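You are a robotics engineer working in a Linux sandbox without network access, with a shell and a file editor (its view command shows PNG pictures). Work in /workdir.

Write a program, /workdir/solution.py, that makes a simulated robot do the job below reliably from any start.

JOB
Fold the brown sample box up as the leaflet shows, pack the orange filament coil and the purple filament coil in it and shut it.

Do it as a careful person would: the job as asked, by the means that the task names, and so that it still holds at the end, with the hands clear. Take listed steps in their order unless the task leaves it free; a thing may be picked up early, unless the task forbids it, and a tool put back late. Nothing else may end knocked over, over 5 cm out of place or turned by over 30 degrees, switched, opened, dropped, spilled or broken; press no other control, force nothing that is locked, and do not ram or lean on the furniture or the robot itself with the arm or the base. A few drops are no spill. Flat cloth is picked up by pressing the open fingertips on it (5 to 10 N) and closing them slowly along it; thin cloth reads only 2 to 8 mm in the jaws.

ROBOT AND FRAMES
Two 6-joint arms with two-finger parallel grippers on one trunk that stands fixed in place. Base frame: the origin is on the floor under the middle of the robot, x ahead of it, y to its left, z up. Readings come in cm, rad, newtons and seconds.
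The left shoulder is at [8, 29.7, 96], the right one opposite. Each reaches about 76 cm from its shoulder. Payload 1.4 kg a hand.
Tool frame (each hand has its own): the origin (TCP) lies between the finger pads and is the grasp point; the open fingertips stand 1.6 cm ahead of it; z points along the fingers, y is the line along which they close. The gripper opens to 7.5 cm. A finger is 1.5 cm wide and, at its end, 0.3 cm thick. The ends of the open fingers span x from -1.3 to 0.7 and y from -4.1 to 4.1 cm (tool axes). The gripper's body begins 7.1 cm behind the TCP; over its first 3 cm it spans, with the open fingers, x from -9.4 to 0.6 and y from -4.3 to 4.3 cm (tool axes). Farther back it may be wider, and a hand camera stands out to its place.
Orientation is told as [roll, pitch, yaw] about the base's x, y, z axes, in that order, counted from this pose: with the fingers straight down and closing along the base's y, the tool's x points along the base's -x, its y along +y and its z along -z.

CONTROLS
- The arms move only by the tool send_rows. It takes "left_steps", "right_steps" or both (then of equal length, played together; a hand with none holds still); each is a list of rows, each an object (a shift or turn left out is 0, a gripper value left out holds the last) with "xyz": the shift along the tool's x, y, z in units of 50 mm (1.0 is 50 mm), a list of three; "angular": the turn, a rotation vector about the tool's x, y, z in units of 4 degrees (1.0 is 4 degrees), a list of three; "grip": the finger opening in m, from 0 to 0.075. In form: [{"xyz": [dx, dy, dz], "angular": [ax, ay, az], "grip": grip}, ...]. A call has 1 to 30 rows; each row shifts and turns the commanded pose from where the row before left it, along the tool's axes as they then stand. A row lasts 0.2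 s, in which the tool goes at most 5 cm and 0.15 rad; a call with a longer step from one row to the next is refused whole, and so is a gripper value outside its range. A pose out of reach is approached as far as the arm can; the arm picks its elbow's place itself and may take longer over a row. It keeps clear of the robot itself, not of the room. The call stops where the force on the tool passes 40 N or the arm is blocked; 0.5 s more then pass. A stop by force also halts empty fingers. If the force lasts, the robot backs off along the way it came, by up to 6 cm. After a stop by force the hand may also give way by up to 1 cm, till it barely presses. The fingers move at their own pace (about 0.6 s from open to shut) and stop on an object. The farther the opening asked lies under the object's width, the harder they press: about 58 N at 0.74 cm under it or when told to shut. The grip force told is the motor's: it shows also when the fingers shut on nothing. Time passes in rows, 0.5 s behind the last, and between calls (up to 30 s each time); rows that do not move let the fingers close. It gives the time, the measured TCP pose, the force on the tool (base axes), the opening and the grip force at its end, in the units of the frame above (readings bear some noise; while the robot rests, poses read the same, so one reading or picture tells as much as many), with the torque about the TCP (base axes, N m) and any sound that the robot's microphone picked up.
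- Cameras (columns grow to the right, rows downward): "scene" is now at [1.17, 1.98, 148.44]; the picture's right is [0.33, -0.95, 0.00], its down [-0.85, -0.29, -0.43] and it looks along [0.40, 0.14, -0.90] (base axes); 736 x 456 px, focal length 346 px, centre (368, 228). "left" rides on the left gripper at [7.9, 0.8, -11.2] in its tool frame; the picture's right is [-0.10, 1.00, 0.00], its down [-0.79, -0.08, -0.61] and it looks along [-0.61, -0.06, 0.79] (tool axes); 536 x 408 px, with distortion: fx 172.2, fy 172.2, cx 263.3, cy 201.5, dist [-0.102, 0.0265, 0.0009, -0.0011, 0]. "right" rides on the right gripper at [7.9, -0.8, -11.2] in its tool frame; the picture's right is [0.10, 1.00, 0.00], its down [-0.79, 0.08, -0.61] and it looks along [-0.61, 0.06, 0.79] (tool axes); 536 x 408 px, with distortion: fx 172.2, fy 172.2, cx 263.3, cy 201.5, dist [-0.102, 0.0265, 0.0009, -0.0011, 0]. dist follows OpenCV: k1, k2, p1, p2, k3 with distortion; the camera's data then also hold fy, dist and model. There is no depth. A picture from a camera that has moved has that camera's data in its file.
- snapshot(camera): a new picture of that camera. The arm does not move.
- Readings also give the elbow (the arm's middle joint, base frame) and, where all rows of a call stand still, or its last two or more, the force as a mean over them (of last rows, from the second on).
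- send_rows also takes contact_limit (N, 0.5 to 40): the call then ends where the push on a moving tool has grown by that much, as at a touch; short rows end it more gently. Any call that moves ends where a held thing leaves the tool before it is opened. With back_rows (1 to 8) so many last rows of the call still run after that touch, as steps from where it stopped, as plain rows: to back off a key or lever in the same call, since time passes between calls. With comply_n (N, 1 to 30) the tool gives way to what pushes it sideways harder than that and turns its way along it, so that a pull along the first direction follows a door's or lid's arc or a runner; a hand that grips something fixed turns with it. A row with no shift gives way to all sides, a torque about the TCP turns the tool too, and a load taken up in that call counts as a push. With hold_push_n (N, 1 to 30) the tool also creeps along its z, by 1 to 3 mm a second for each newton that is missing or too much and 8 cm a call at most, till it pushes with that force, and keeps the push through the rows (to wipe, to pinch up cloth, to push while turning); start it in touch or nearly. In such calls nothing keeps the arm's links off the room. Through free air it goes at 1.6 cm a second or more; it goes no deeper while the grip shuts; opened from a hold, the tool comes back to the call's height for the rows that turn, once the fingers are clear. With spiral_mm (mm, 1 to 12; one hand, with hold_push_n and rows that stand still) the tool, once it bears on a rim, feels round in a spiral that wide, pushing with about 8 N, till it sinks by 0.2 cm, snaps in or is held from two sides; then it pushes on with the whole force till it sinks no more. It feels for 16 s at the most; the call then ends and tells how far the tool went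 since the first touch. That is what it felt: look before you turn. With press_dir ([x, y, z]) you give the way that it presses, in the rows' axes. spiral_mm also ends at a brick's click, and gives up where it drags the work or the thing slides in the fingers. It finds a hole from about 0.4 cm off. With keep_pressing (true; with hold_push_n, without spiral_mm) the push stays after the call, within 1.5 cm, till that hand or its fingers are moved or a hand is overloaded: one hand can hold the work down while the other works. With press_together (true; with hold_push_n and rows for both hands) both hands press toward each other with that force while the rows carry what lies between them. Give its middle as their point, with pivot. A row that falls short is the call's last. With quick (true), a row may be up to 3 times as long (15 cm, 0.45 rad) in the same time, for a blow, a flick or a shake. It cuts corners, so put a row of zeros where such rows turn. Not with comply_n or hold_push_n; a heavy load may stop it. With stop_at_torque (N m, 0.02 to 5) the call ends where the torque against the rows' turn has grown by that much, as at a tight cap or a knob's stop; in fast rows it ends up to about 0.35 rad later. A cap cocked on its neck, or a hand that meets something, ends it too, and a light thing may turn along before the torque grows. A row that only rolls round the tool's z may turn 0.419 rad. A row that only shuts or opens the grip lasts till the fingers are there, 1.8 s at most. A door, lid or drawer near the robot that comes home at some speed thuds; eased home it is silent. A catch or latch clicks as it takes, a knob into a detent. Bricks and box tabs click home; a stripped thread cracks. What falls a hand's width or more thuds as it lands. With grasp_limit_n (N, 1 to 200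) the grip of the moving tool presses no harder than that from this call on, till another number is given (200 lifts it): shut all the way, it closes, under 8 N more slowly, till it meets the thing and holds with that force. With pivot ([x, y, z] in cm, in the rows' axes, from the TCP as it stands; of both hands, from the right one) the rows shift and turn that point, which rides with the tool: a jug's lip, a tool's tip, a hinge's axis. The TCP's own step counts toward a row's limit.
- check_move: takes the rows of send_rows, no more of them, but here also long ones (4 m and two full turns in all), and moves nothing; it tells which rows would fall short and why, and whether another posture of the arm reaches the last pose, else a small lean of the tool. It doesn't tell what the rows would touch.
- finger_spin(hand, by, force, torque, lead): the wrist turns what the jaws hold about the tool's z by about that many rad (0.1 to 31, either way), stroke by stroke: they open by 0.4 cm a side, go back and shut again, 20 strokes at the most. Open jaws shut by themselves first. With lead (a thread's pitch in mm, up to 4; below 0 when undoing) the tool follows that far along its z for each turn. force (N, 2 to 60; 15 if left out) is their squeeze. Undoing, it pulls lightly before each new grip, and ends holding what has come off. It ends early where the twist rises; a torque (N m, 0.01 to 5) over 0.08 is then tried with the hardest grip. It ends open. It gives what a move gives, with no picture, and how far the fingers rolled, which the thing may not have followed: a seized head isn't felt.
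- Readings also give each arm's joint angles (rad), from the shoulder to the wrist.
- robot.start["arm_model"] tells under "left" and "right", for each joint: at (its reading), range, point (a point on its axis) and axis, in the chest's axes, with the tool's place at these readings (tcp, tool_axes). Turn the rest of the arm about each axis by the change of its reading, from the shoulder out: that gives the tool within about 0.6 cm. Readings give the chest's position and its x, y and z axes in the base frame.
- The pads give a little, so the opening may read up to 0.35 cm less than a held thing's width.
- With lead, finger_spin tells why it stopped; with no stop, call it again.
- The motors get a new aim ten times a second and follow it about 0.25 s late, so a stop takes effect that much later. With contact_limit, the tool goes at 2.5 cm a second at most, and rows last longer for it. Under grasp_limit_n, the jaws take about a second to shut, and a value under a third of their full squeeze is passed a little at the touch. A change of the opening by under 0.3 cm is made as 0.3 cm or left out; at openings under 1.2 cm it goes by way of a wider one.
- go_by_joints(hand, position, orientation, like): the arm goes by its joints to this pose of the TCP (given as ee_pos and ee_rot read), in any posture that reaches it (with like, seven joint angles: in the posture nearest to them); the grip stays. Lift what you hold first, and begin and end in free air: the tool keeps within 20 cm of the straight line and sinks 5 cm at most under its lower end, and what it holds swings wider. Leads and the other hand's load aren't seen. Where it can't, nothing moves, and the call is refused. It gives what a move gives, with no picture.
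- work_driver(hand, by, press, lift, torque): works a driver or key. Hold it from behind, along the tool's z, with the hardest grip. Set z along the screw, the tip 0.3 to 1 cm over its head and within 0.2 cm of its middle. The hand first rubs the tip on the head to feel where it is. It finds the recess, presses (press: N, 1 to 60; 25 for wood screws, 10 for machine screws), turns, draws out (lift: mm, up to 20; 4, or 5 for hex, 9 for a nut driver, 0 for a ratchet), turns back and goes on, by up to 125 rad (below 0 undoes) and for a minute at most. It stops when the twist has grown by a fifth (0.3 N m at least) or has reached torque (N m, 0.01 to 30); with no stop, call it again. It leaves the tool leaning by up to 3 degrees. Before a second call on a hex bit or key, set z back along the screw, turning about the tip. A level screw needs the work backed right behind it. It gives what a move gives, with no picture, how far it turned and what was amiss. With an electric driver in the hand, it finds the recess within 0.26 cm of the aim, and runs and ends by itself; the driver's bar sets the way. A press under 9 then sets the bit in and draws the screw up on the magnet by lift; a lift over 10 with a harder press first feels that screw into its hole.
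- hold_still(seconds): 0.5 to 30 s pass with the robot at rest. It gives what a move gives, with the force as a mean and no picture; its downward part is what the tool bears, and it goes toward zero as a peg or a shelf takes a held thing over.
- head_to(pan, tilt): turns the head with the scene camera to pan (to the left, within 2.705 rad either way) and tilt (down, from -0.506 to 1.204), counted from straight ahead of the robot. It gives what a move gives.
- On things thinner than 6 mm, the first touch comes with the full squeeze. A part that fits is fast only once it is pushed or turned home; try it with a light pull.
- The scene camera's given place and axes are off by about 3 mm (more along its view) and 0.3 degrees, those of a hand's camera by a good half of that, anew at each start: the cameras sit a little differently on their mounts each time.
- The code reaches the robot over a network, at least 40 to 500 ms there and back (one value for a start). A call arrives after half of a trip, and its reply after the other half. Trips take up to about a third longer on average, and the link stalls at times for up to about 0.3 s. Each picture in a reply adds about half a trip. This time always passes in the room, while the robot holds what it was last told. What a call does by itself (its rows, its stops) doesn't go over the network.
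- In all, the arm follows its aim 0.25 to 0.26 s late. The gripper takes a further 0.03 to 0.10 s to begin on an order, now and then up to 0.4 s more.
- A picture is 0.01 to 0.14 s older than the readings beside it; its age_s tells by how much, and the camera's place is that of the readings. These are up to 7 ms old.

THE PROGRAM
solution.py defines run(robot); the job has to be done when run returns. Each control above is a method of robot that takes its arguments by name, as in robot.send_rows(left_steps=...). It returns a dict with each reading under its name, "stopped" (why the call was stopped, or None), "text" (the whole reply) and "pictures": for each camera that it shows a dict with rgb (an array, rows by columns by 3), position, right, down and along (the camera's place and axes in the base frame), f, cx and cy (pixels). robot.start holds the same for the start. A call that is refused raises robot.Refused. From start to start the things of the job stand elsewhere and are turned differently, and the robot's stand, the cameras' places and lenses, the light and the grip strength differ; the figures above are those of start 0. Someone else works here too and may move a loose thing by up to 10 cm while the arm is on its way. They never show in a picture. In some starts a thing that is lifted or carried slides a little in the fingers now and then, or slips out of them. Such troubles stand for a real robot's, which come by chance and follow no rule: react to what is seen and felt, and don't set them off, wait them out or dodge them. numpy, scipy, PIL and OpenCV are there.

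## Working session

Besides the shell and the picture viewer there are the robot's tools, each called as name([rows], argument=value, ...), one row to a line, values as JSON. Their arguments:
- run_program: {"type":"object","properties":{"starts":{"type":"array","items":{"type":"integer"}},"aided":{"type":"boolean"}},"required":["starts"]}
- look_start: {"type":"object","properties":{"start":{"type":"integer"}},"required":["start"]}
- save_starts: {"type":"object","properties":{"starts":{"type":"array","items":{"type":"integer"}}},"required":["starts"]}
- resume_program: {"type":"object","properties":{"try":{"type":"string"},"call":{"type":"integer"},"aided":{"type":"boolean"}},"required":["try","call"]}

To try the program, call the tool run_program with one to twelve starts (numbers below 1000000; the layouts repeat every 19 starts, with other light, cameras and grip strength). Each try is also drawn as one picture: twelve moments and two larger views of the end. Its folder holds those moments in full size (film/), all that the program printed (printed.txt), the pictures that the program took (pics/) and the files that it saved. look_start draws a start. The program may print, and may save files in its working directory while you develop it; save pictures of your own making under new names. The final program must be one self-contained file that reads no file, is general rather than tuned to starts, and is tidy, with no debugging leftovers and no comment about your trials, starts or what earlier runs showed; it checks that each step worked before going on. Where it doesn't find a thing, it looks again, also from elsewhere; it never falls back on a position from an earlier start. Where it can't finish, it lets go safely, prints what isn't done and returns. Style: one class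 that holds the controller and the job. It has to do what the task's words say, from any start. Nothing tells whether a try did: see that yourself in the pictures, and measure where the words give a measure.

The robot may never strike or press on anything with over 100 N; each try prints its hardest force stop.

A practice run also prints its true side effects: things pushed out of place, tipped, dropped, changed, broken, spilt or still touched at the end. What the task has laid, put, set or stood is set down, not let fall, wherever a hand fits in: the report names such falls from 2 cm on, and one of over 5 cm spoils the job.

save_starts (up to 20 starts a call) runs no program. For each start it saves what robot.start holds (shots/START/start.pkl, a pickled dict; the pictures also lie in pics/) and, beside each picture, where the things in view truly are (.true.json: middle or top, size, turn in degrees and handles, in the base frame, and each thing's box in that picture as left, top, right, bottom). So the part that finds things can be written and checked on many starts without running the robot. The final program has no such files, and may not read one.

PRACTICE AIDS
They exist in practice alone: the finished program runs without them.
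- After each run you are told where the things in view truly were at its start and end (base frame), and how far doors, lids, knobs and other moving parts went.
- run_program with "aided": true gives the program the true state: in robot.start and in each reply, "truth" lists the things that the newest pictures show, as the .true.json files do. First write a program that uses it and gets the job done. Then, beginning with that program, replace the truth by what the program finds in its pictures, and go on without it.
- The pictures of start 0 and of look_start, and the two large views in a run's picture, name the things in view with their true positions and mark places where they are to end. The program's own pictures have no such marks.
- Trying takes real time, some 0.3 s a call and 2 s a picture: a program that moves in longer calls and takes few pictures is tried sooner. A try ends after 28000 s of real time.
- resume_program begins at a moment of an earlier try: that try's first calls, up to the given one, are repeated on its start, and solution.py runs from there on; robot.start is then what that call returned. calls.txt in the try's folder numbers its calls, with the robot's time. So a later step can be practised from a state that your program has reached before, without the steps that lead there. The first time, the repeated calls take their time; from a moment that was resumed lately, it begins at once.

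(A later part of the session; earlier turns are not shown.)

```bash
cd /workdir && ls && wc -l src/*.py && cat build.sh && cat exp.py && cat src/a_head.py
```

```text
__pycache__
an.py
build.sh
c_job_033.py
c_job_034.py
c_job_046.py
c_job_049.py
c_job_054.py
c_job_056.py
cal.pkl
cal.py
cal2.pkl
cal2.py
cal3.py
d9.py
det.py
det2.py
dry.py
ed.py
exp.py
exp_026.py
exp_029.py
exp_033.py
exp_038.py
exp_039.py
exp_044.py
exp_046.py
exp_047.py
exp_050.py
exp_052.py
exp_054.py
exp_056.py
exp_base.py
f2.py
f3.py
f4.py
f5.py
f6.py
f7.py
feas.py
fr.py
geo.py
kin.py
lag.py
lay.py
ld.py
lf.py
lib0.py
lib1.py
lk.sh
mont.py
oor.py
outl.py
pics
runs
shots
solution.py
src
src_065
st.sh
start0
t1.py
t2.py
t3.py
t4.py
t5.pkl
t5.py
t6.py
t7.py
t8.py
tab.py
top.py
tr.py
tr.sh
trk.py
v
vis0.py
  421 src/a_head.py
  447 src/b_ctrl.py
  801 src/c_job.py
  117 src/dev.py
 1786 total
#!/bin/sh
cd /workdir; cat src/a_head.py src/b_ctrl.py src/c_job.py src/dev.py exp.py > solution.py; python3 -m py_compile solution.py
def experiment(d):
    def really_move(off):
        old=d.state[BOX].copy(); d.p('SCENARIO move box by',off)
        try:
            (d.shift_box if d.clicks else d.drag_box)(old+off); d.park(*HANDS)
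        except Halted as e: d.p('SCENARIO move halted',e)
        d.state[BOX]=old; d.p('SCENARIO moved',d.truth_text())
    def before(name,act,when=lambda *a:True):
        f=getattr(d,name); left=[1]
        def g(*a,**k):
            if left and when(*a): left.pop(); act()
            return f(*a,**k)
        setattr(d,name,g)
    def after(name,act,when=lambda *a:True):
        f=getattr(d,name); left=[1]
        def g(*a,**k):
            r=f(*a,**k)
            if left and when(*a): left.pop(); act()
            return r
        setattr(d,name,g)
    def shift_est(off): d.state[BOX]+=off; d.p('SCENARIO estimate shifted',off)
    def shift_coil(off):
        for c in COILS:
            if np.abs(d.off_middle(c)).max()>4: d.coils[c]=d.coils[c]+off
        d.p('SCENARIO coil shifted',off)
    def drop(place=None):
        d.p('SCENARIO drop',place); p,R=d.aimed('right')
        if place is not None: d.swing(right=d.on_coil(d.point(*place,0)[:2],d.state[2],25,10))
        p,R=d.aimed('right'); w=Waypoint(p,R,4,NO_PUSH,TIPS,None); d.move(right=[w]*4); d.move(right=[w._replace(grip=0)]*6)
    k=START%6
    if k==0:
        after('locate',lambda:shift_est([7,-6,10]))
        before('fold_ears',lambda:really_move([3,9,10]))
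        before('raise_panel',lambda:really_move([4,8,-8]),lambda n,*a:n==('wing',1))
        before('pack',lambda:really_move([2,8,10]))
        before('take_coil',lambda:shift_coil([-5,8]),lambda *a:d.clicks)
    if k==1:
        before('raise_side',lambda:really_move([4,-7,-10]),lambda s:s<0)
        before('fold_front',lambda:really_move([3,9,-10]))
        before('raise_back',lambda:really_move([-2,9,10]))
        before('shut',lambda:really_move([4,7,-10]))
        after('take_coil',drop,lambda *a:d.clicks)
    if k==2: after('take_coil',lambda:(d.move(right=[raised(Waypoint(*d.aimed('right'),0,NO_PUSH,TIPS,None),8)]),drop((0,-6))),lambda *a:d.clicks)
    if k==3: after('take_coil',lambda:(d.move(right=[raised(Waypoint(*d.aimed('right'),0,NO_PUSH,TIPS,None),8)]),drop((1,0))),lambda *a:d.clicks)
    if k==4: after('take_coil',lambda:(d.move(right=[raised(Waypoint(*d.aimed('right'),0,NO_PUSH,TIPS,None),8)]),drop((3,-11))),lambda *a:d.clicks)
    if k==5:
        before('take_coil',lambda:shift_coil([6,-7]),lambda *a:d.clicks)
        before('raise_panel',lambda:really_move([3,-7,8]),lambda n,*a:n=='inner')
        before('raise_panel',lambda:really_move([3,8,8]),lambda n,*a:n=='flap')
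        before('tuck_ears',lambda:really_move([3,4,-8]))
        before('fold_last_ear',lambda:really_move([1,5,8]))
    d.work()
"""Fold a flat mailer box, pack two filament coils in it and shut it.

Lengths are in cm. The box frame has its origin on the table under the middle of the box's floor:
u runs towards the far side wall, v towards the lid, w up. Side -1 is near the robot, side +1 far.
"""
import re
from collections import namedtuple
from contextlib import suppress
from types import SimpleNamespace

import cv2
import numpy as np
from scipy.spatial.transform import Rotation

TABLE = 74.0
CARD = 0.3
TIP = 1.6  # the fingertips stand this far ahead of the TCP
HANDS = ("left", "right")
DOWN = np.diag([-1.0, 1.0, -1.0])
JOINTS = [0, 1, 3, 4, 5, 6]
ELBOW = 2
COIL_RADIUS, COIL_WALL, COIL_HEIGHT = 5.4, 4.55, 1.7  # the wall's middle lies at COIL_WALL
COILS = {"orange": (0, 1, 0), "purple": (0, 0, -1)}  # the colour feature in which each stands out
COIL_PLACE = np.array([0, 0.4])  # where the coils are to lie in the box
EAR_IN = 62  # an ear that is folded this far lets the wall behind it come up
EMPTY = 0.12  # jaws that read less hold no card
FOUND, SURE = 0.52, 0.58  # a picture shows the box, or beyond doubt, if this share of its edges is found
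PARKED = {"left": (27, 46), "right": (27, -40)}
HEAD_TURNS = ((0.15, 1.12), (0.55, 1.0), (-0.3, 1.0))
CELL = 0.3  # a view from above has one pixel for so much of the table
TOP_X, TOP_Y = np.arange(12, 90, CELL), np.arange(-55, 75, CELL)


def unit(vector):
    vector = np.asarray(vector, float)
    return vector / np.maximum(np.linalg.norm(vector, axis=-1, keepdims=True), 1e-9)


def turn(rotvec):
    """The rotation matrix of a rotation vector."""
    return cv2.Rodrigues(np.asarray(rotvec, float))[0]


def rotvec(matrix):
    return Rotation.from_matrix(matrix).as_rotvec()


def about(axis, degrees):
    return turn(unit(axis) * np.radians(degrees))


def yawed(degrees):
    return about([0, 0, 1], degrees)


def polar(radius, degrees):
    return radius * np.array([np.cos(np.radians(degrees)), np.sin(np.radians(degrees))])


def bearing_of(vector):
    return np.degrees(np.arctan2(vector[1], vector[0]))


def steps(start, end, most):
    """Evenly spaced values after start up to end, at most so far apart."""
    return np.linspace(start, end, int(abs(end - start) / most) + 2)[1:]


def nearest_rotation(matrix):
    left, _, right = np.linalg.svd(np.asarray(matrix, float))
    return left @ right


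def box_panels():
    """name: (parent, a point on the crease, the crease's axis, outline), all on the flat blank."""
    def mirrored(half):
        return half + [(-u, v) for u, v in reversed(half)]

    panels = {
        "floor": (None, (0, 0), (1, 0), mirrored([(7.65, -8.15), (7.65, 8.15)])),
        "front": ("floor", (0, -8.15), (-1, 0), mirrored([(7.65, -13.96), (7.65, -8.15)])),
        "top": ("front", (0, -13.96), (-1, 0), mirrored([(7.35, -14.64), (7.35, -13.96)])),
        "inner": ("top", (0, -14.64), (-1, 0), mirrored([(7.15, -20.25), (7.3, -14.64)])),
        "back": ("floor", (0, 8.15), (1, 0), mirrored([(7.65, 8.15), (7.65, 13.97)])),
        "lid": ("back", (0, 13.97), (1, 0), mirrored([(7.2, 13.97), (7.2, 29.29)])),
        "flap": ("lid", (0, 29.29), (1, 0), mirrored([(6.75, 29.29), (5.6, 34.3)])),
    }
    side = [(7.65, -7.82), (13.45, -7.82), (13.45, 7.82), (7.65, 7.82)]
    ear = [(7.95, 7.82), (13.25, 7.82), (13.25, 12.1), (12.2, 13.72), (7.95, 13.72)]
    wing = [(7.2, 14.55), (8.2, 14.7), (9.3, 15.4), (10.9, 17.4), (12.2, 19.9), (12.2, 26.6), (7.2, 28.6)]
    for s in (-1, 1):
        panels["side", s] = ("floor", (7.65 * s, 0), (0, -s), [(s * u, v) for u, v in side])
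        panels["wing", s] = ("lid", (7.2 * s, 0), (0, -s), [(s * u, v) for u, v in wing])
        for end in (-1, 1):
            panels["ear", s, end] = (("side", s), (0, 7.82 * end), (end, 0), [(s * u, end * v) for u, v in ear])
    return panels


PANELS = box_panels()


def panel_frames(folds):
    """name: (rotation, shift) that carry a point of the flat blank's mid-plane into the box frame."""
    frames = {None: (np.eye(3), np.array([0, 0, CARD / 2]))}
    for name, (parent, point, axis, _) in PANELS.items():
        rotation, shift = frames[parent]
        fold = about([*axis, 0], folds.get(name, 0.0))
        point = np.array([*point, 0.0])
        frames[name] = (rotation @ fold, shift + rotation @ (point - fold @ point))
    return frames


def panel_sides(name):
    """The start, end and outward normal of each side of a panel's outline."""
    corners = np.array(PANELS[name][3], float)
    ends = np.roll(corners, -1, 0)
    normals = unit((ends - corners)[:, ::-1]) * [1, -1]
    normals *= np.sign(((corners - corners.mean(0)) * normals).sum(1))[:, None]
    return corners, ends, normals


def edge_samples(spacing):
    """Points along cut edges and creases: panel, point, direction, outward normal, is a crease."""
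    def on_crease(name, point):
        _, origin, axis, outline = PANELS[name]
        off = np.subtract(outline + [point], origin)
        across, along = off @ [axis[1], -axis[0]], off @ axis
        hinged = along[:-1][np.abs(across[:-1]) < 0.01]
        return name != "floor" and abs(across[-1]) < 0.01 and hinged.min() < along[-1] < hinged.max()

    found = []
    for index, name in enumerate(PANELS):
        children = [child for child in PANELS if PANELS[child][0] == name]
        for start, end, normal in zip(*panel_sides(name)):
            length = np.linalg.norm(end - start)
            count = int(length / spacing)
            for part in (np.arange(count) + 0.5) / max(count, 1):
                point = start + part * (end - start)
                if not any(on_crease(child, point) for child in children):
                    found.append((index, [*point, 0], [*unit(end - start), 0], [*normal, 0], on_crease(name, point)))
    return [np.array(column) for column in zip(*found)]


SIDES = {name: panel_sides(name) for name in PANELS}
SAMPLES = edge_samples(0.9)
NAMES = list(PANELS)
CARRIED = np.eye(len(NAMES), dtype=bool)  # [panel, crease]: folding that crease moves that panel
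for _index, _name in enumerate(NAMES[1:], 1):
    CARRIED[_index] |= CARRIED[NAMES.index(PANELS[_name][0])]

# The estimate: the box's x, y and yaw, the folds (degrees), and for each arm its errors
# (six joint zeros in rad, the base's shift, the camera's shift on its mount), then the head camera's shift and turn.
BOX = slice(0, 3)
FOLDS = slice(3, 3 + len(NAMES))
ERRORS = {"left": slice(FOLDS.stop, FOLDS.stop + 12), "right": slice(FOLDS.stop + 12, FOLDS.stop + 24)}
HEAD = slice(FOLDS.stop + 24, FOLDS.stop + 30)
SIZE = HEAD.stop
JOINT_FRICTION = np.array([0.006, 0.020, 0.016, 0.032, 0.016, 0.019])  # rad that a joint trails its command
JOINT_STIFFNESS = np.array([8000, 8000, 8000, 760, 760, 760])  # N cm per rad
MOST_LEAD = 13  # a command farther than this from the tool counts as a blocked arm
ASTRAY = 3  # a hand in free air this far from its aim has lost its commanded pose
MOST_MISSED = 4  # a move that falls short of its poses by more than this in all is halted
ONE_ROW = 99  # a step so long that a waypoint takes a single row
NO_PUSH, TIPS, PALM = np.zeros(3), np.array([0, 0, TIP]), np.array([0.6, 0, -7.1])
Waypoint = namedtuple("Waypoint", "position rotation grip push contact step")  # contact: where the push acts on the tool
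Row = namedtuple("Row", "joints grip push contact miss")
Fit = namedtuple("Fit", "share state cov")

# Where the left hand works on the panels that it raises from the table: a point on the crease, the bearing
# away from it, the panel's width, the tool's yaw, and how far the tool may roll there.
Crease = namedtuple("Crease", "place bearing width yaw roll")
CREASES = {"flap": Crease((0, 29.29), 90, 5.0, 0, 60), "inner": Crease((-2, -14.55), -90, 5.7, 0, 45),
           **{("side", s): Crease((7.65 * s, 3), 90 - 90 * s, 5.8, -90, 55) for s in (-1, 1)},
           **{("wing", s): Crease((7.2 * s, 23), 90 - 90 * s, 5.0, -90, 60) for s in (-1, 1)}}


def camera_of(picture):
    axes = nearest_rotation(np.array([picture["right"], picture["down"], picture["along"]]).T)
    return SimpleNamespace(position=np.array(picture["position"], float), axes=axes, f=picture["f"],
                           centre=np.array([picture["cx"], picture["cy"]]), rgb=picture["rgb"],
                           dist=np.array(picture.get("dist", np.zeros(5)), float))


def project(camera, points):
    local = (points - camera.position) @ camera.axes
    depth = np.maximum(local[..., 2], 1e-3)
    x, y = local[..., 0] / depth, local[..., 1] / depth
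    r2 = np.minimum(x * x + y * y, 20)
    k1, k2, p1, p2, k3 = camera.dist
    gain = 1 + r2 * (k1 + r2 * (k2 + r2 * k3))
    return camera.centre + camera.f * np.stack([x * gain + 2 * p1 * x * y + p2 * (r2 + 2 * x * x),
                                                y * gain + 2 * p2 * x * y + p1 * (r2 + 2 * y * y)], -1)


def colour_features(rgb):
    """Brightness, redness and greenness on a log scale, so that the light's strength drops out."""
    log = np.log(cv2.GaussianBlur(rgb.astype(np.float32), (0, 0), 0.6) + 12)
    red, green, blue = cv2.split(log)
    return cv2.merge([(red + green + blue) / 3, 2 * (red - blue), 3 * green - 1.5 * (red + blue)])


def placed_panels(state):
    """Rotation and shift of every panel in the base frame."""
    frames = panel_frames(dict(zip(NAMES, state[FOLDS])))
    yaw = yawed(state[2])
    return (np.array([yaw @ frames[name][0] for name in NAMES]),
            np.array([yaw @ frames[name][1] + [state[0], state[1], TABLE] for name in NAMES]))


def edge_profiles(camera, features, state, reach, panels=None):
    """For each edge sample in view: how much the picture looks like that edge, reach pixels to either side."""
    rotations, shifts = placed_panels(state)
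    chosen = slice(None) if panels is None else panels[SAMPLES[0]]
    panel, point, along, outward, crease = (column[chosen] for column in SAMPLES)
    point, along, outward = (np.einsum("nij,nj->ni", rotations[panel], v) for v in (point, along, outward))
    point += shifts[panel]
    view = unit(camera.position - point)
    distance = np.linalg.norm(camera.position - point, axis=1)
    seen = view @ camera.axes[:, 2] < -0.3
    for index, name in enumerate(NAMES):
        start, eye = (point - shifts[index]) @ rotations[index], (camera.position - shifts[index]) @ rotations[index]
        part = start[:, 2] / (start[:, 2] - eye[2] + 1e-9)
        hit = start[:, :2] + part[:, None] * (eye[:2] - start[:, :2])
        corners, _, normals = SIDES[name]
        inside = ((hit[:, None] - corners) * normals).sum(2).max(1) < 0.3
        seen &= ~(inside & (np.abs(start[:, 2]) > 0.2) & (part > 0) & (part < 1) & (panel != index))
    face = rotations[panel][:, :, 2]
    rim = point + face * np.sign((face * view).sum(1))[:, None] * CARD / 2
    point = np.where((((outward * view).sum(1) > 0) & ~crease)[:, None], point, rim)
    pixel = project(camera, point)
    seen &= (pixel > 5).all(1) & (pixel < np.array(features.shape[1::-1]) - 5).all(1)
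    if seen.sum() < 3:
        return None
    panel, point, along, outward, crease, rim, pixel, distance = (
        v[seen] for v in (panel, point, along, outward, crease, rim, pixel, distance))
    tangent = unit(project(camera, point + 0.1 * along) - pixel)
    normal = tangent[:, ::-1] * [1, -1]
    normal *= np.sign(((project(camera, point + 0.1 * outward) - pixel) * normal).sum(1) + 1e-9)[:, None]
    thickness = np.abs(((project(camera, rim) - pixel) * normal).sum(1))
    scale = np.clip(0.13 * camera.f / distance, 0.75, 2.0)
    offsets = np.arange(-reach, reach + 0.01, 0.5)
    smear = (np.linspace(-2.4, 2.4, 5) * scale[:, None])[:, None, :, None] * tangent[:, None, None]

    def colours(aside):
        grid = pixel[:, None, None] + (offsets + aside[:, None])[:, :, None, None] * normal[:, None, None] + smear
        taken = cv2.remap(features, grid.reshape(len(pixel), -1, 2).astype(np.float32), None, cv2.INTER_LINEAR,
                          borderMode=cv2.BORDER_REPLICATE)
        return taken.reshape(len(pixel), len(offsets), 5, 3).mean(2)

    inner, middle, outer = (colours(k * (thickness + 1.5 * scale)) for k in (-1, 0, 1))
    before, after = colours(-3 * scale)[..., 0], colours(3 * scale)[..., 0]
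    cut = np.linalg.norm(inner - outer, axis=2) + 2 * np.maximum(np.minimum(inner, outer) - middle, 0)[..., 0]
    groove = 2.5 * np.maximum((before + after) / 2 - middle[..., 0] - np.abs(before - after) / 4, 0)
    flat = crease & (np.abs(state[FOLDS])[panel] < 20)
    response = np.sqrt(np.where(flat[:, None], groove, cut)) * ((inner[..., 1] > 0.25) & (outer[..., 1] > 0.15))
    slope = np.stack([((project(camera, point + 0.01 * e) - pixel) * normal).sum(1) / 0.01 for e in np.eye(3)], 1)
    hinges = [(shifts[i] + rotations[i] @ [*PANELS[name][1], 0], rotations[i] @ [*PANELS[name][2], 0])
              for i, name in enumerate(NAMES)]
    by_state = np.zeros((len(pixel), FOLDS.stop))
    by_state[:, :2] = slope[:, :2]
    by_state[:, 2] = np.radians(np.cross(point - [state[0], state[1], 0], slope)[:, 2])
    for index, (origin, axis) in enumerate(hinges[1:], 1):
        by_state[:, FOLDS.start + index] = np.radians(np.cross(point - origin, slope) @ axis) * CARRIED[panel, index]
    by_camera = -np.hstack([slope, np.cross(point - camera.position, slope)])
    return SimpleNamespace(panel=panel, point=point, along=along, pixel=pixel, normal=normal, offsets=offsets,
                           response=response, by_state=by_state, by_camera=by_camera)


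def top_view(camera, height=0.0):
    """The picture's colour features laid on a level plane, over TOP_X and TOP_Y; zero where it shows nothing."""
    grid = np.stack(np.meshgrid(TOP_X, TOP_Y, [TABLE + height], indexing="ij"), -1)[:, :, 0]
    pixels = project(camera, grid)
    pixels[unit(grid - camera.position) @ camera.axes[:, 2] < 0.35] = -9
    return cv2.remap(colour_features(camera.rgb), pixels.astype(np.float32), None, cv2.INTER_LINEAR)


def peak_of(scores):
    """The best of the scores over a view from above, and its x and y."""
    row, column = np.unravel_index(scores.argmax(), scores.shape)
    return scores[row, column], np.array([TOP_X[row], TOP_Y[column]])


def find_coil(camera, colour, base=0.0):
    """The middle of a level ring of this colour whose underside is so high, or None."""
    view = top_view(camera, base + COIL_HEIGHT / 2)
    tint = view @ np.float32(COILS[colour])
    tint = np.clip(tint - (np.median(tint[tint > 0.3]) if colour == "orange" and (tint > 0.3).any() else 0), 0, 2)
    radius = np.hypot(*np.mgrid[-24:25, -24:25]) * CELL
    inside, wall, outside = (cv2.filter2D(tint, -1, np.float32(band / band.sum()), borderType=cv2.BORDER_CONSTANT)
                             for band in (radius < 3.2, np.abs(radius - COIL_WALL) < 0.85, np.abs(radius - 6.5) < 0.6))
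    score, middle = peak_of(cv2.GaussianBlur(wall - np.maximum(inside, outside), (0, 0), 1))
    return middle if score > 0.45 else None


def find_table(camera):
    """The x of the table's near edge, the y of its right edge, and the x at which the white leaflet begins."""
    view = top_view(camera)

    def edge(places, lines, inside):
        profile = np.percentile(lines @ [1, 0.3, 0.5], 70, axis=1)
        on_table = profile > np.median(profile[np.abs(places - inside) < 6]) - 0.27
        return places[np.cumsum(np.where(on_table, 1, -1)[places < inside]).argmin()]

    near = edge(TOP_X, view[:, np.abs(TOP_Y - 12) < 30], 44)
    right = edge(TOP_Y, view[np.abs(TOP_X - near - 25) < 20].swapaxes(0, 1), -8)
    wood = np.median(view[np.abs(TOP_X - near - 20) < 18][:, np.abs(TOP_Y - right - 30) < 28], (0, 1))
    white = (view[..., 1] < 0.5 * wood[1]) & (view[..., 0] > wood[0] - 0.15) & (view[..., 2] > -0.6)
    white = cv2.morphologyEx(np.uint8(white), cv2.MORPH_OPEN, np.ones((2, 8), np.uint8))
    rows = white[:, np.abs(TOP_Y - 22) < 18].any(1) & (TOP_X > near + 20)
    return SimpleNamespace(near=near, right=right, far=TOP_X[rows.argmax() if rows.any() else -1])


def likely_places(camera, state, turns, count=4):
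    """Where the box's edges, turned by any of so many degrees, best match the picture: x, y and yaw."""
    edges = edge_profiles(camera, colour_features(camera.rgb), state, 0)
    if edges is None:
        return []
    ends = [point + (point - camera.position) * (point[:, 2:] - TABLE) / (camera.position[2] - point[:, 2:])
            for point in (edges.point, edges.point + 0.1 * edges.along)]
    points, directions = (ends[0][:, :2] - state[:2]) @ [1, 1j], unit(ends[1] - ends[0])[:, :2] @ [1, 1j]
    view = top_view(camera)
    normals = cv2.Sobel(view, -1, 0, 1, scale=1 / 8) + 1j * cv2.Sobel(view, -1, 1, 0, scale=1 / 8)
    field = -(normals ** 2).sum(2)
    field *= (view[..., 1] > 0.25) / (np.abs(field) + 0.03 ** 2)
    field = cv2.GaussianBlur(np.dstack([field.real, field.imag]).astype(np.float32), (0, 0), 1.2)
    reach, found = int(np.abs(points).max() / CELL) + 2, []
    for angle in turns:
        spin = np.exp(1j * np.radians(angle))
        kernel = np.zeros((2 * reach + 1,) * 2, np.complex64)
        cells = points * spin / CELL + reach * (1 + 1j)
        kernel[np.rint(cells.real).astype(int), np.rint(cells.imag).astype(int)] = (directions * spin) ** 2
        score, place = peak_of(sum(cv2.filter2D(field[..., k], -1, part.copy(), borderType=cv2.BORDER_CONSTANT)
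                                   for k, part in enumerate((kernel.real, kernel.imag))))
        found.append((score, *place, state[2] + angle))
    best = []
    for score, *place in sorted(found, reverse=True):
        if all(np.linalg.norm(np.subtract(place, other)[:3] * [1, 1, 0.3]) > 3 for other in best):
            best.append(np.array(place))
    return best[:count]


def arm_of(start, hand):
    model, chest = start["arm_model"][hand], np.array(start["chest position"])
    return SimpleNamespace(at=np.array(model["at"])[JOINTS], limits=np.array(model["range"])[JOINTS],
                           points=np.array(model["point"])[JOINTS] + chest, axes=unit(np.array(model["axis"])[JOINTS]),
                           tcp=np.array(model["tcp"]) + chest, tool=nearest_rotation(np.array(model["tool_axes"]).T))


def forward(arm, joints):
    """The TCP, the tool's axes, and a point on and the direction of each joint's axis."""
    rotation, shift, points, axes = np.eye(3), np.zeros(3), [], []
    for point, axis, angle in zip(arm.points, arm.axes, joints - arm.at):
        points.append(rotation @ point + shift)
        axes.append(rotation @ axis)
        rotation = rotation @ turn(axis * angle)
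        shift = points[-1] - rotation @ point
    return rotation @ arm.tcp + shift, rotation @ arm.tool, np.array(points), np.array(axes)


def jacobian(point, points, axes):
    arms = point - points
    return np.vstack([(axes[:, [1, 2, 0]] * arms[:, [2, 0, 1]] - axes[:, [2, 0, 1]] * arms[:, [1, 2, 0]]).T, axes.T])


def inverse(arm, position, rotation, joints, low, high):
    """Joint angles between low and high for a pose, and by how much (cm) they miss it."""
    weights = np.array([1, 1, 1, 12, 12, 12])
    for _ in range(40):
        tcp, tool, points, axes = forward(arm, joints)
        error = np.r_[position - tcp, cv2.Rodrigues(rotation @ tool.T)[0][:, 0]] * weights
        if error @ error < 1e-4:
            break
        slope = jacobian(tcp, points, axes) * weights[:, None]
        step = np.linalg.solve(slope.T @ slope + 0.5 * np.eye(6), slope.T @ error)
        stuck = ((joints <= low) & (step < 0)) | ((joints >= high) & (step > 0))
        if stuck.any():
            slope[:, stuck] = 0
            step = np.linalg.solve(slope.T @ slope + 0.5 * np.eye(6), slope.T @ error)
        if np.abs(step).max() < 2e-4:
            break
        joints = np.clip(joints + step * min(1, 0.4 / np.abs(step).max()), low, high)
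    return joints, np.linalg.norm(error)


def sag(arm, joints):
    """How far the hand's weight bends the wrist joints beyond their readings."""
    _, tool, points, axes = forward(arm, joints)
    moment = np.cross(points[5] - points, [0, 0, -1.0]) + np.cross(2.2 * tool[:, 2], [0, 0, -1.0])
    return (moment * axes).sum(1) * [0, 0, 0, 0.0025, 0.0025, 0]


def lean(yaw, towards=0.0, tilt=0.0, pitch=0.0):
    """The upright tool turned by yaw (0: its camera on the -u side), its fingers then tilted towards a bearing,
    and last pitched away from its camera."""
    return yawed(towards) @ about([0, -1, 0], tilt) @ yawed(yaw - towards) @ DOWN @ about([0, -1, 0], pitch)


def raised(waypoint, height):
    return waypoint._replace(position=waypoint.position + [0, 0, height])


def inner_face(front, top, total, radius):
    """A place (v, w) on the outside of the inner wall; total is the top's and the inner wall's fold."""
    return ([-8.15, CARD / 2] + polar(5.81, 180 - front) + polar(0.68, 180 - front - top)
            + polar(radius, 180 - front - total) + polar(CARD / 2, 270 - front - total))


def lid_face(back, lid, radius, flap=None):
    """A place (v, w) just outside the lid or, if its fold is given, the flap."""
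    point, angle = [8.15, CARD / 2] + polar(5.82, back), back + lid
    if flap is not None:
        point, angle = point + polar(15.32, angle), angle + flap
    return point + polar(radius, angle) + polar(CARD / 2 + 0.3, angle - 90)


class Halted(Exception):
    """A step ended early and has to be tried again."""


class Stuck(Exception):
    """The job cannot go on."""
```

```bash
cd /workdir && cat src/b_ctrl.py
```

```text
class BoxPacker:
    def __init__(self, robot):
        self.robot = robot
        self.now = robot.start
        self.arms = {hand: arm_of(robot.start, hand) for hand in HANDS}
        self.state = np.zeros(SIZE)
        spread = np.zeros(SIZE)
        for hand in HANDS:
            spread[ERRORS[hand]] = [0.025, 0.025, 0.025, 0.05, 0.05, 0.05, 0.5, 0.5, 0.3, 0.12, 0.12, 0.12]
        spread[HEAD] = [0.25, 0.25, 0.35, 0.004, 0.004, 0.004]
        self.cov = np.diag(spread ** 2)
        self.sent = {hand: self.read_pose(hand) for hand in HANDS}
        self.meant = {}
        self.aim = {hand: self.joints(hand) for hand in HANDS}
        self.lead = {hand: np.zeros(6) for hand in HANDS}
        self.grip = {hand: 7.5 for hand in HANDS}
        self.push = {hand: NO_PUSH for hand in HANDS}
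        self.bias = {hand: np.zeros(6) for hand in HANDS}
        self.unsure = {hand: True for hand in HANDS}
        self.clicks = 0
        self.is_shut = False
        self.wary = True
        self.sprung = {}
        self.table = self.near_x = self.far_x = self.front_place = self.lid_place = None
        self.coils = {}

    # ---- arms ----

    def joints(self, hand):
        return np.array(self.now[hand + "_joint angles"])[JOINTS]

    def gap(self, hand):
        return self.now[hand + "_finger_gap"]

    def read_pose(self, hand):
        return (np.array(self.now[hand + "_ee_pos"], float),
                Rotation.from_euler("xyz", self.now[hand + "_ee_rot"]).as_matrix() @ DOWN)

    def true_chain(self, hand, joints, state=None):
        """forward() for these readings, with the arm's estimated errors."""
        errors = (self.state if state is None else state)[ERRORS[hand]]
        tcp, tool, points, axes = forward(self.arms[hand], joints + errors[:6] + sag(self.arms[hand], joints))
        return tcp + errors[6:9], tool, points + errors[6:9], axes

    def pose(self, hand):
        return self.true_chain(hand, self.joints(hand))[:2]

    def aimed(self, hand):
        return self.true_chain(hand, self.aim[hand])[:2]

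    def solve(self, hand, position, rotation, joints=None):
        """The readings at which the tool truly has this pose, and by how much it is missed."""
        arm, errors = self.arms[hand], self.state[ERRORS[hand]]
        joints = self.aim[hand] if joints is None else joints
        offset = errors[:6] + sag(arm, joints)
        low, high = arm.limits[:, 0] + 0.05, arm.limits[:, 1] - 0.05
        low[ELBOW] = 0.42
        joints, miss = inverse(arm, position - errors[6:9], rotation, joints + offset, low + offset, high + offset)
        return joints - offset, miss

    def plan(self, hand, waypoints, usual):
        """The rows along straight lines through the waypoints."""
        (position, rotation), joints = self.aimed(hand), self.aim[hand]
        grip, push, rows = self.grip[hand], self.push[hand], []
        for goal in waypoints:
            twist = rotvec(goal.rotation @ rotation.T)
            goal_grip = grip if goal.grip is None else goal.grip
            step = goal.step or usual
            count = int(max(1, np.ceil(max(np.linalg.norm(goal.position - position) / step,
                                           np.linalg.norm(twist) / min(0.11, 0.07 * step),
                                           np.linalg.norm(goal.push - push) / 4, abs(goal_grip - grip) / 2.0))))
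            count = 1 if step == ONE_ROW else count
            for part in np.arange(1, count + 1) / count:
                joints, miss = self.solve(hand, position + part * (goal.position - position),
                                          turn(part * twist) @ rotation, joints)
                rows.append(Row(joints, grip + part * (goal_grip - grip), push + part * (goal.push - push),
                                goal.contact, miss))
            position, rotation, grip, push = goal.position, goal.rotation, goal_grip, goal.push
        return rows

    def command(self, hand, row):
        """The pose to command for a row: the soft joints are led by their friction and by the wanted push."""
        arm = self.arms[hand]
        tcp, tool, points, axes = forward(arm, row.joints)
        slope = jacobian(tcp + tool @ row.contact, points, axes)[:3]
        bias = row.push @ slope / JOINT_STIFFNESS
        bias *= MOST_LEAD / max(np.linalg.norm(slope @ bias), MOST_LEAD)
        self.lead[hand] = np.clip(self.lead[hand] + (row.joints + bias - self.aim[hand] - self.bias[hand]) / 0.008, -1, 1)
        self.aim[hand], self.bias[hand], self.grip[hand], self.push[hand] = row.joints, bias, row.grip, row.push
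        joints = np.clip(row.joints + bias + self.lead[hand] * JOINT_FRICTION, *(arm.limits + [0.01, -0.01]).T)
        return forward(arm, joints)[:2]

    def subdivided(self, targets):
        """The commanded poses and grips, with more put between those that are too far apart for one row."""
        poses, dense = dict(self.sent), []
        for target in targets:
            moves = {hand: (position - poses[hand][0], rotvec(poses[hand][1].T @ rotation))
                     for hand, (position, rotation, _) in target.items()}
            count = int(max(max(np.linalg.norm(shift) / 4.9, np.linalg.norm(twist) / 0.147)
                            for shift, twist in moves.values())) + 1
            dense += [{hand: (poses[hand][0] + part * shift, poses[hand][1] @ turn(part * twist), target[hand][2])
                       for hand, (shift, twist) in moves.items()} for part in np.arange(1, count + 1) / count]
            poses.update(dense[-1])
        return dense

    def call(self, control, **arguments):
        """Use one of the robot's controls. A stop resets the commanded poses of both arms."""
        self.now = control(**arguments)
        self.clicks += str(self.now.get("heard")).count("click")
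        if self.now["stopped"]:
            self.sent = {hand: self.read_pose(hand) for hand in HANDS}
            self.unsure = {hand: True for hand in HANDS}

    def send(self, targets, **options):
        """One call of send_rows."""
        rows = {hand + "_steps": [] for hand in targets[0]}
        for target in targets:
            for hand, (position, rotation, grip) in target.items():
                before, axes = self.sent[hand]
                rows[hand + "_steps"].append({"xyz": ((position - before) @ axes / 5).tolist(),
                                              "angular": (np.degrees(rotvec(axes.T @ rotation)) / 4).tolist(),
                                              "grip": float(np.clip(grip / 100, 0, 0.075))})
                self.sent[hand] = (position, rotation)
        self.call(self.robot.send_rows, **rows, **options)

    def play(self, plans, **options):
        """Send the planned rows. Card that slides in the jaws, or a pose missed by a little, halts nothing."""
        targets = [{hand: (*self.command(hand, rows[min(index, len(rows) - 1)]), self.grip[hand])
                    for hand, rows in plans.items()} for index in range(max(map(len, plans.values())))]
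        self.meant.update(targets[-1])
        missed = 0.0
        while targets:
            eased = {hand: meant for hand, meant in self.meant.items()
                     if self.push[hand].any() and np.linalg.norm(meant[0] - self.sent[hand][0]) > 0.05}
            targets = self.subdivided([{**eased, **target} for target in targets])
            batch, targets = targets[:30], targets[30:]
            self.send(batch, **options)
            stopped, text = self.now["stopped"], self.now["text"]
            short = re.search(r"as far as the arm can: rows? (\d+)(?:.*?short by ([\d.]+) cm and ([\d.]+) rad)?", text)
            if stopped:
                row = re.search(r"stopped in row (\d+)", text)
                targets = batch[min(int(row[1]) if row else 0, len(batch) - 1):] + targets
                missed += 0.4 if "left the tool" in stopped else np.inf
            elif short:
                targets = batch[int(short[1]):] + targets
                self.sent.update({hand: target[:2] for hand, target in batch[int(short[1]) - 1].items()})
                self.unsure.update({hand: True for hand in batch[0]})
                missed += float(short[2] or 1) + 5 * float(short[3] or 0)
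            if missed > MOST_MISSED:
                for hand in plans:
                    self.forget(hand)
                    if self.grip[hand] or self.now[hand + "_grip_force"] < 15:
                        self.grip[hand] = min(self.gap(hand), 7.5)
                raise Halted(stopped or "a pose is out of reach")

    def forget(self, hand):
        """Plan on from where the hand is."""
        self.aim[hand] = self.joints(hand)
        self.lead[hand], self.bias[hand], self.push[hand] = np.zeros(6), np.zeros(6), NO_PUSH

    def anchor(self, hand):
        """In free air: if the commanded pose is in doubt, command the present pose anew."""
        if self.unsure[hand] or np.linalg.norm(self.pose(hand)[0] - self.aimed(hand)[0]) > ASTRAY:
            position, rotation = self.read_pose(hand)
            with suppress(self.robot.Refused):
                self.call(self.robot.go_by_joints, hand=hand, position=position.tolist(),
                          orientation=self.now[hand + "_ee_rot"], like=self.now[hand + "_joint angles"])
                if not self.now["stopped"]:
                    self.sent[hand], self.unsure[hand] = (position, rotation), False
                self.forget(hand)

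    def move(self, step=2.5, left=None, right=None, **options):
        self.play({hand: self.plan(hand, path, step) for hand, path in zip(HANDS, (left, right)) if path}, **options)

    def insist(self, **paths):
        """Move; after a halt, go on to the end of the paths with less push."""
        for _ in range(3):
            with suppress(Halted):
                return self.move(**paths)
            paths = {hand: [path[-1]._replace(push=0.7 * path[-1].push, step=1)] for hand, path in paths.items()}
        raise Halted("the hand is blocked")

    def reach(self, hand, path):
        """Move, and press on a little where friction leaves the hand short of the path's end."""
        self.move(**{hand: path})
        short = path[-1].position - self.pose(hand)[0]
        if np.linalg.norm(short) > 0.9:
            self.move(**{hand: [path[-1]._replace(push=5 * unit(short))] * 2})

    def pinch(self, hand, path):
        """Shut the jaws on the card at the path's end."""
        self.reach(hand, path)
        self.move(**{hand: [path[-1]._replace(grip=grip, step=None) for grip in (0.3, 0)]})
        self.check_grasp(hand)

    def swing(self, **goals):
        """Go through free air by the joints, the fingertips no lower than at both ends."""
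        def height(position, rotation):
            return (position + rotation @ TIPS)[2]

        plans, ends, lowest = {}, {}, {}
        for hand, goal in goals.items():
            lowest[hand] = min(height(*self.aimed(hand)), height(*goal[:2]))
            self.anchor(hand)
            ends[hand] = self.solve(hand, goal.position, goal.rotation)
        count = int(max(np.abs(joints - self.aim[hand]).max() for hand, (joints, _) in ends.items()) / 0.08) + 2
        for hand, (joints, miss) in ends.items():
            grip = self.grip[hand] if goals[hand].grip is None else goals[hand].grip
            path = np.linspace(self.aim[hand], joints, count + 1)[1:]
            for between in path[:-1]:
                position, rotation = self.true_chain(hand, between)[:2]
                sunk = lowest[hand] - height(position, rotation)
                if sunk > 0.2:
                    between[:] = self.solve(hand, position + [0, 0, sunk], rotation, between)[0]
            plans[hand] = [Row(between, grip, NO_PUSH, TIPS, miss) for between in path]
        self.play(plans)

    def wait(self, seconds):
        self.call(self.robot.hold_still, seconds=seconds)

    def back_off(self, hand, height=12):
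        """Let go and rise into free air; shut, empty fingers stay shut."""
        grip = 7.5 if self.gap(hand) > EMPTY else 0.0
        for _ in range(3):
            position, rotation = self.aimed(hand)
            rise = np.array([0, 0, TABLE + height - position[2]])
            with suppress(Halted):
                if rise[2] > 1:
                    path = [Waypoint(position + part * rise, rotation, grip, NO_PUSH, TIPS, step)
                            for part, step in ((0.02, ONE_ROW), (0.04, ONE_ROW), (0.06, ONE_ROW), (0.1, ONE_ROW), (1, 2))]
                    self.move(**{hand: path}, grasp_limit_n=200)
                break
        self.anchor(hand)

    def check_grasp(self, hand, least=EMPTY, most=1.3):
        if not least < self.gap(hand) < most:
            raise Halted("the jaws do not hold what they should")

    # ---- the box frame ----

    def point(self, u, v, w):
        return yawed(self.state[2]) @ [u, v, w] + [self.state[0], self.state[1], TABLE]

    def local(self, point):
        return (point - self.point(0, 0, 0)) @ yawed(self.state[2])

    def at(self, tip, rotation, grip=None, aside=0.0, push=(0, 0, 0), step=None):
        """The waypoint that puts the fingertips (or a point aside of them along the tool's y) at a place on the box."""
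        yaw, contact = yawed(self.state[2]), np.array([0, aside, TIP])
        return Waypoint(self.point(*tip) - yaw @ rotation @ contact, yaw @ rotation, grip, yaw @ push, contact, step)

    @staticmethod
    def above(x, y, height, rotation, grip=None, step=None, press=0.0):
        """The waypoint that puts the fingertips so high over a place on the table."""
        return Waypoint([x, y, TABLE + height] - rotation @ TIPS, rotation, grip, np.array([0, 0, -press]), TIPS, step)

    def tip(self, hand, aside=0.0):
        position, rotation = self.pose(hand)
        return self.local(position + rotation @ [0, aside, TIP])

    def fold(self, name):
        return self.state[FOLDS.start + NAMES.index(name)]

    def expect(self, name, angle, spread):
        index = FOLDS.start + NAMES.index(name)
        self.cov[index, :] = self.cov[:, index] = 0
        self.state[index], self.cov[index, index] = angle, spread ** 2

    def off_place(self, place):
        """How far the box is from this x, y and yaw."""
        return np.linalg.norm((self.state[BOX] - place) * [1, 1, 0.4])

    def loosen(self, shift, yaw):
        self.cov[BOX, BOX] += np.diag([shift, shift, yaw]) ** 2

    # ---- seeing ----

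    def picture(self, name):
        return camera_of(self.robot.snapshot(camera=name)["pictures"][name])

    def corrected(self, name, camera, state):
        """The camera where it truly is by this state, and how its shift and turn depend on the state.

        Six more entries behind the state hold what the arm's errors do not explain in this one picture."""
        slope = np.hstack([np.zeros((6, SIZE)), np.eye(6)])
        position, axes = camera.position, camera.axes
        if name in HANDS:
            read_tcp, read_tool = forward(self.arms[name], self.joints(name))[:2]
            tcp, tool, points, joint_axes = self.true_chain(name, self.joints(name), state)
            position = tcp + tool @ ((position - read_tcp) @ read_tool + state[ERRORS[name]][9:])
            axes = tool @ read_tool.T @ axes
            slope[:, ERRORS[name]] = np.hstack([jacobian(position, points, joint_axes),
                                                np.vstack([np.hstack([np.eye(3), tool]), np.zeros((3, 6))])])
        else:
            position, axes = position + state[HEAD][:3], turn(state[HEAD][3:]) @ axes
            slope[:, HEAD] = np.eye(6)
        moved = {"position": position + state[SIZE:SIZE + 3], "axes": turn(state[SIZE + 3:]) @ axes}
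        return SimpleNamespace(**{**vars(camera), **moved}), slope

    def fit(self, name, camera, guess, guess_cov):
        """Lay the box's edges on a picture, beginning with a guess."""
        features = colour_features(camera.rgb)
        prior = np.r_[guess, np.zeros(6)]
        cov = np.diag(np.r_[np.zeros(SIZE), np.repeat([0.12, 0.006] if name in HANDS else [0.02, 0.0003], 3) ** 2] + 1e-8)
        cov[:SIZE, :SIZE] += guess_cov
        information = np.linalg.inv(cov)
        state = prior.copy()
        spreads = np.sqrt(np.diag(cov)[FOLDS])

        def look(reach, panels=None):
            view, slope = self.corrected(name, camera, state)
            edges = edge_profiles(view, features, state, reach, panels)
            if edges is not None:
                edges.slope = edges.by_camera @ slope
                edges.slope[:, :FOLDS.stop] += edges.by_state
            return edges

        sure = ~(CARRIED & (spreads > 4)).any(1)
        edges = look(1, sure)
        if edges is not None:
            rigid = cov.copy()
            rigid[FOLDS, :] = rigid[:, FOLDS] = 0
            doubt = np.sqrt(np.percentile(np.einsum("ni,ij,nj->n", edges.slope, rigid, edges.slope), 75))
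            if doubt > 2:
                state += self.best_guess(look(min(int(3 * doubt) + 3, 45), sure), rigid)
        for index in np.flatnonzero(spreads > 4):
            sure = ~(CARRIED & (spreads > 4) & (np.arange(len(NAMES)) > index)).any(1)
            angles = state[FOLDS.start + index] + np.arange(-9 * spreads[index], 4.01 * spreads[index], 2.5)
            scores = []
            for angle in angles[angles > -4]:
                state[FOLDS.start + index] = angle
                edges = look(2, CARRIED[:, index] & sure)
                found = 0 if edges is None else (np.minimum(edges.response.max(1), 0.7) - 0.3)[edges.response.any(1)].sum()
                scores.append(found - min(0.15 * ((angle - prior[FOLDS.start + index]) / spreads[index]) ** 2, 1.2))
            state[FOLDS.start + index] = angles[angles > -4][np.argmax(scores)]
        for reach in (8, 5, 4, 3, 3):
            edges = look(reach)
            if edges is None:
                return Fit(0.0, guess, guess_cov)
            response = np.maximum(edges.response - 0.12 - (reach > 5) * np.median(edges.response, 1, keepdims=True), 0)
            step = np.zeros(len(state))
            for width in reach / np.array([2, 2, 3]):
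                expected = edges.slope @ step
                peak = (response * np.exp(-(edges.offsets - expected[:, None]) ** 2 / (2 * max(width, 1.5) ** 2))).argmax(1)
                near = response ** 4 * (np.abs(edges.offsets - edges.offsets[peak][:, None]) < 1.6)
                offset = near @ edges.offsets / (near.sum(1) + 1e-12)
                weight = np.minimum(response[np.arange(len(peak)), peak] / 0.2, 1)
                weight = weight / (1 + ((offset - expected) / max(width / 2, 0.7)) ** 2)
                total = edges.slope.T @ (edges.slope * weight[:, None]) / 4 + information
                step = np.linalg.solve(total, edges.slope.T @ (weight * offset) / 4 - information @ (state - prior))
            state += step
        self.drawn = (self.corrected(name, camera, state)[0], state, edges, offset, weight)  # DEV
        wide = look(7) or edges
        clear = wide.response[:, np.abs(wide.offsets) <= 1].max(1) - np.median(wide.response, 1) > 0.08
        share = sum(found.sum() / (each.response.any(1).sum() + 20) for found, each in ((weight > 0.4, edges), (clear, wide))) / 2
        return Fit(share, state[:SIZE], np.linalg.inv(total)[:SIZE, :SIZE])

    def adopt(self, fits):
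        """Make the best of these fits the estimate, if it shows the box."""
        best = max(fits, key=lambda fit: fit.share)
        if best.share > FOUND:
            self.state, self.cov = best.state, best.cov
        return best.share > FOUND

    def track(self, name, camera):
        """Update the estimate from a picture; where the edges fit poorly, also try the box farther off."""
        fits = [self.fit(name, camera, self.state, self.cov)]
        for shift, yaw in ((1.5, 3), (3, 6)):
            if max(fit.share for fit in fits) < SURE:
                cov = self.cov.copy()
                cov[BOX, BOX] += np.diag([shift, shift, yaw]) ** 2
                fit = self.fit(name, camera, self.state, cov)
                fits.append(fit._replace(share=fit.share - 0.02 * shift))
        return self.adopt(fits)

    @staticmethod
    def best_guess(edges, cov):
        """The step within a wide uncertainty that lays most edges on something like them."""
        random = np.random.default_rng(0)
        values, vectors = np.linalg.eigh(cov)
        root = vectors * np.sqrt(np.maximum(values, 0))
        _, strengths, directions = np.linalg.svd(edges.slope @ root, full_matrices=False)
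        basis = root @ directions[:6].T
        slope = edges.slope @ basis
        strengths = np.maximum(strengths[:basis.shape[1]] / np.sqrt(len(slope)), 1e-3)
        response = np.maximum(np.minimum(edges.response, 0.7) - np.median(edges.response, 1, keepdims=True), 0)
        guesses = random.normal(size=(6000, basis.shape[1])) * 1.3
        for blur, keep in ((4, 150), (3, 60), (2, 20), (1, 5), (0.7, 1)):
            smooth = cv2.GaussianBlur(response, (0, 0), sigmaX=2 * blur, sigmaY=1e-3) * np.sqrt(blur + 1)
            index = np.rint((guesses @ slope.T - edges.offsets[0]) * 2).astype(int).clip(0, len(edges.offsets) - 1)
            score = smooth[np.arange(len(slope)), index].sum(1) - 0.3 * (guesses ** 2).sum(1)
            best = guesses[np.argsort(-score)[:keep]]
            guesses = np.repeat(best, 3000 // keep, 0)
            guesses = np.vstack([best, guesses + random.normal(size=guesses.shape) * np.minimum(0.5 * blur / strengths, 0.5)])
        return basis @ best[0]

    def glance(self, hand):
        return self.track(hand, self.picture(hand))

    def look(self, hand):
        """See the box from that hand, and halt the step if it is not about where it was."""
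        if not self.glance(hand) and self.wary:
            raise Halted("the box is not where it was")

    def rectified(self, name, camera):
        return self.corrected(name, camera, np.r_[self.state, np.zeros(6)])[0]

    def park(self, *hands):
        for hand in hands:
            self.back_off(hand, 17)
        self.swing(**{hand: self.above(*PARKED[hand], 20, lean(0, pitch=15)) for hand in hands})

    def overviews(self):
        """Pictures from the head, turned one way after the other."""
        for pan, tilt in HEAD_TURNS:
            if np.abs(np.subtract(self.now["head pan, tilt"], (pan, tilt))).max() > 0.03:
                self.call(self.robot.head_to, pan=pan, tilt=tilt)
            yield self.picture("scene")

    def locate(self, turns):
        """With the hands out of the way, search the table for the box, turned by any of so many degrees."""
        self.park(*HANDS)
        cov = self.cov.copy()
        cov[BOX, :] = cov[:, BOX] = 0
        cov[BOX, BOX] = np.diag([1.0, 1.0, 2.5]) ** 2
        for camera in self.overviews():
            places = [self.state[BOX]] + likely_places(self.rectified("scene", camera), self.state, turns)
            if self.adopt([self.fit("scene", camera, np.r_[place, self.state[BOX.stop:]], cov) for place in places]):
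                return self.rectified("scene", camera)
        raise Stuck("the box cannot be found")

    def find_coils(self, *colours):
        """Search the table for these coils."""
        missing = set(colours)
        self.park("right")
        for camera in self.overviews():
            for colour in list(missing):
                middle = find_coil(self.rectified("scene", camera), colour)
                if middle is not None:
                    self.coils[colour] = middle
                    missing.remove(colour)
            if not missing:
                return
            self.park("left")
        raise Stuck("a coil cannot be found")
```

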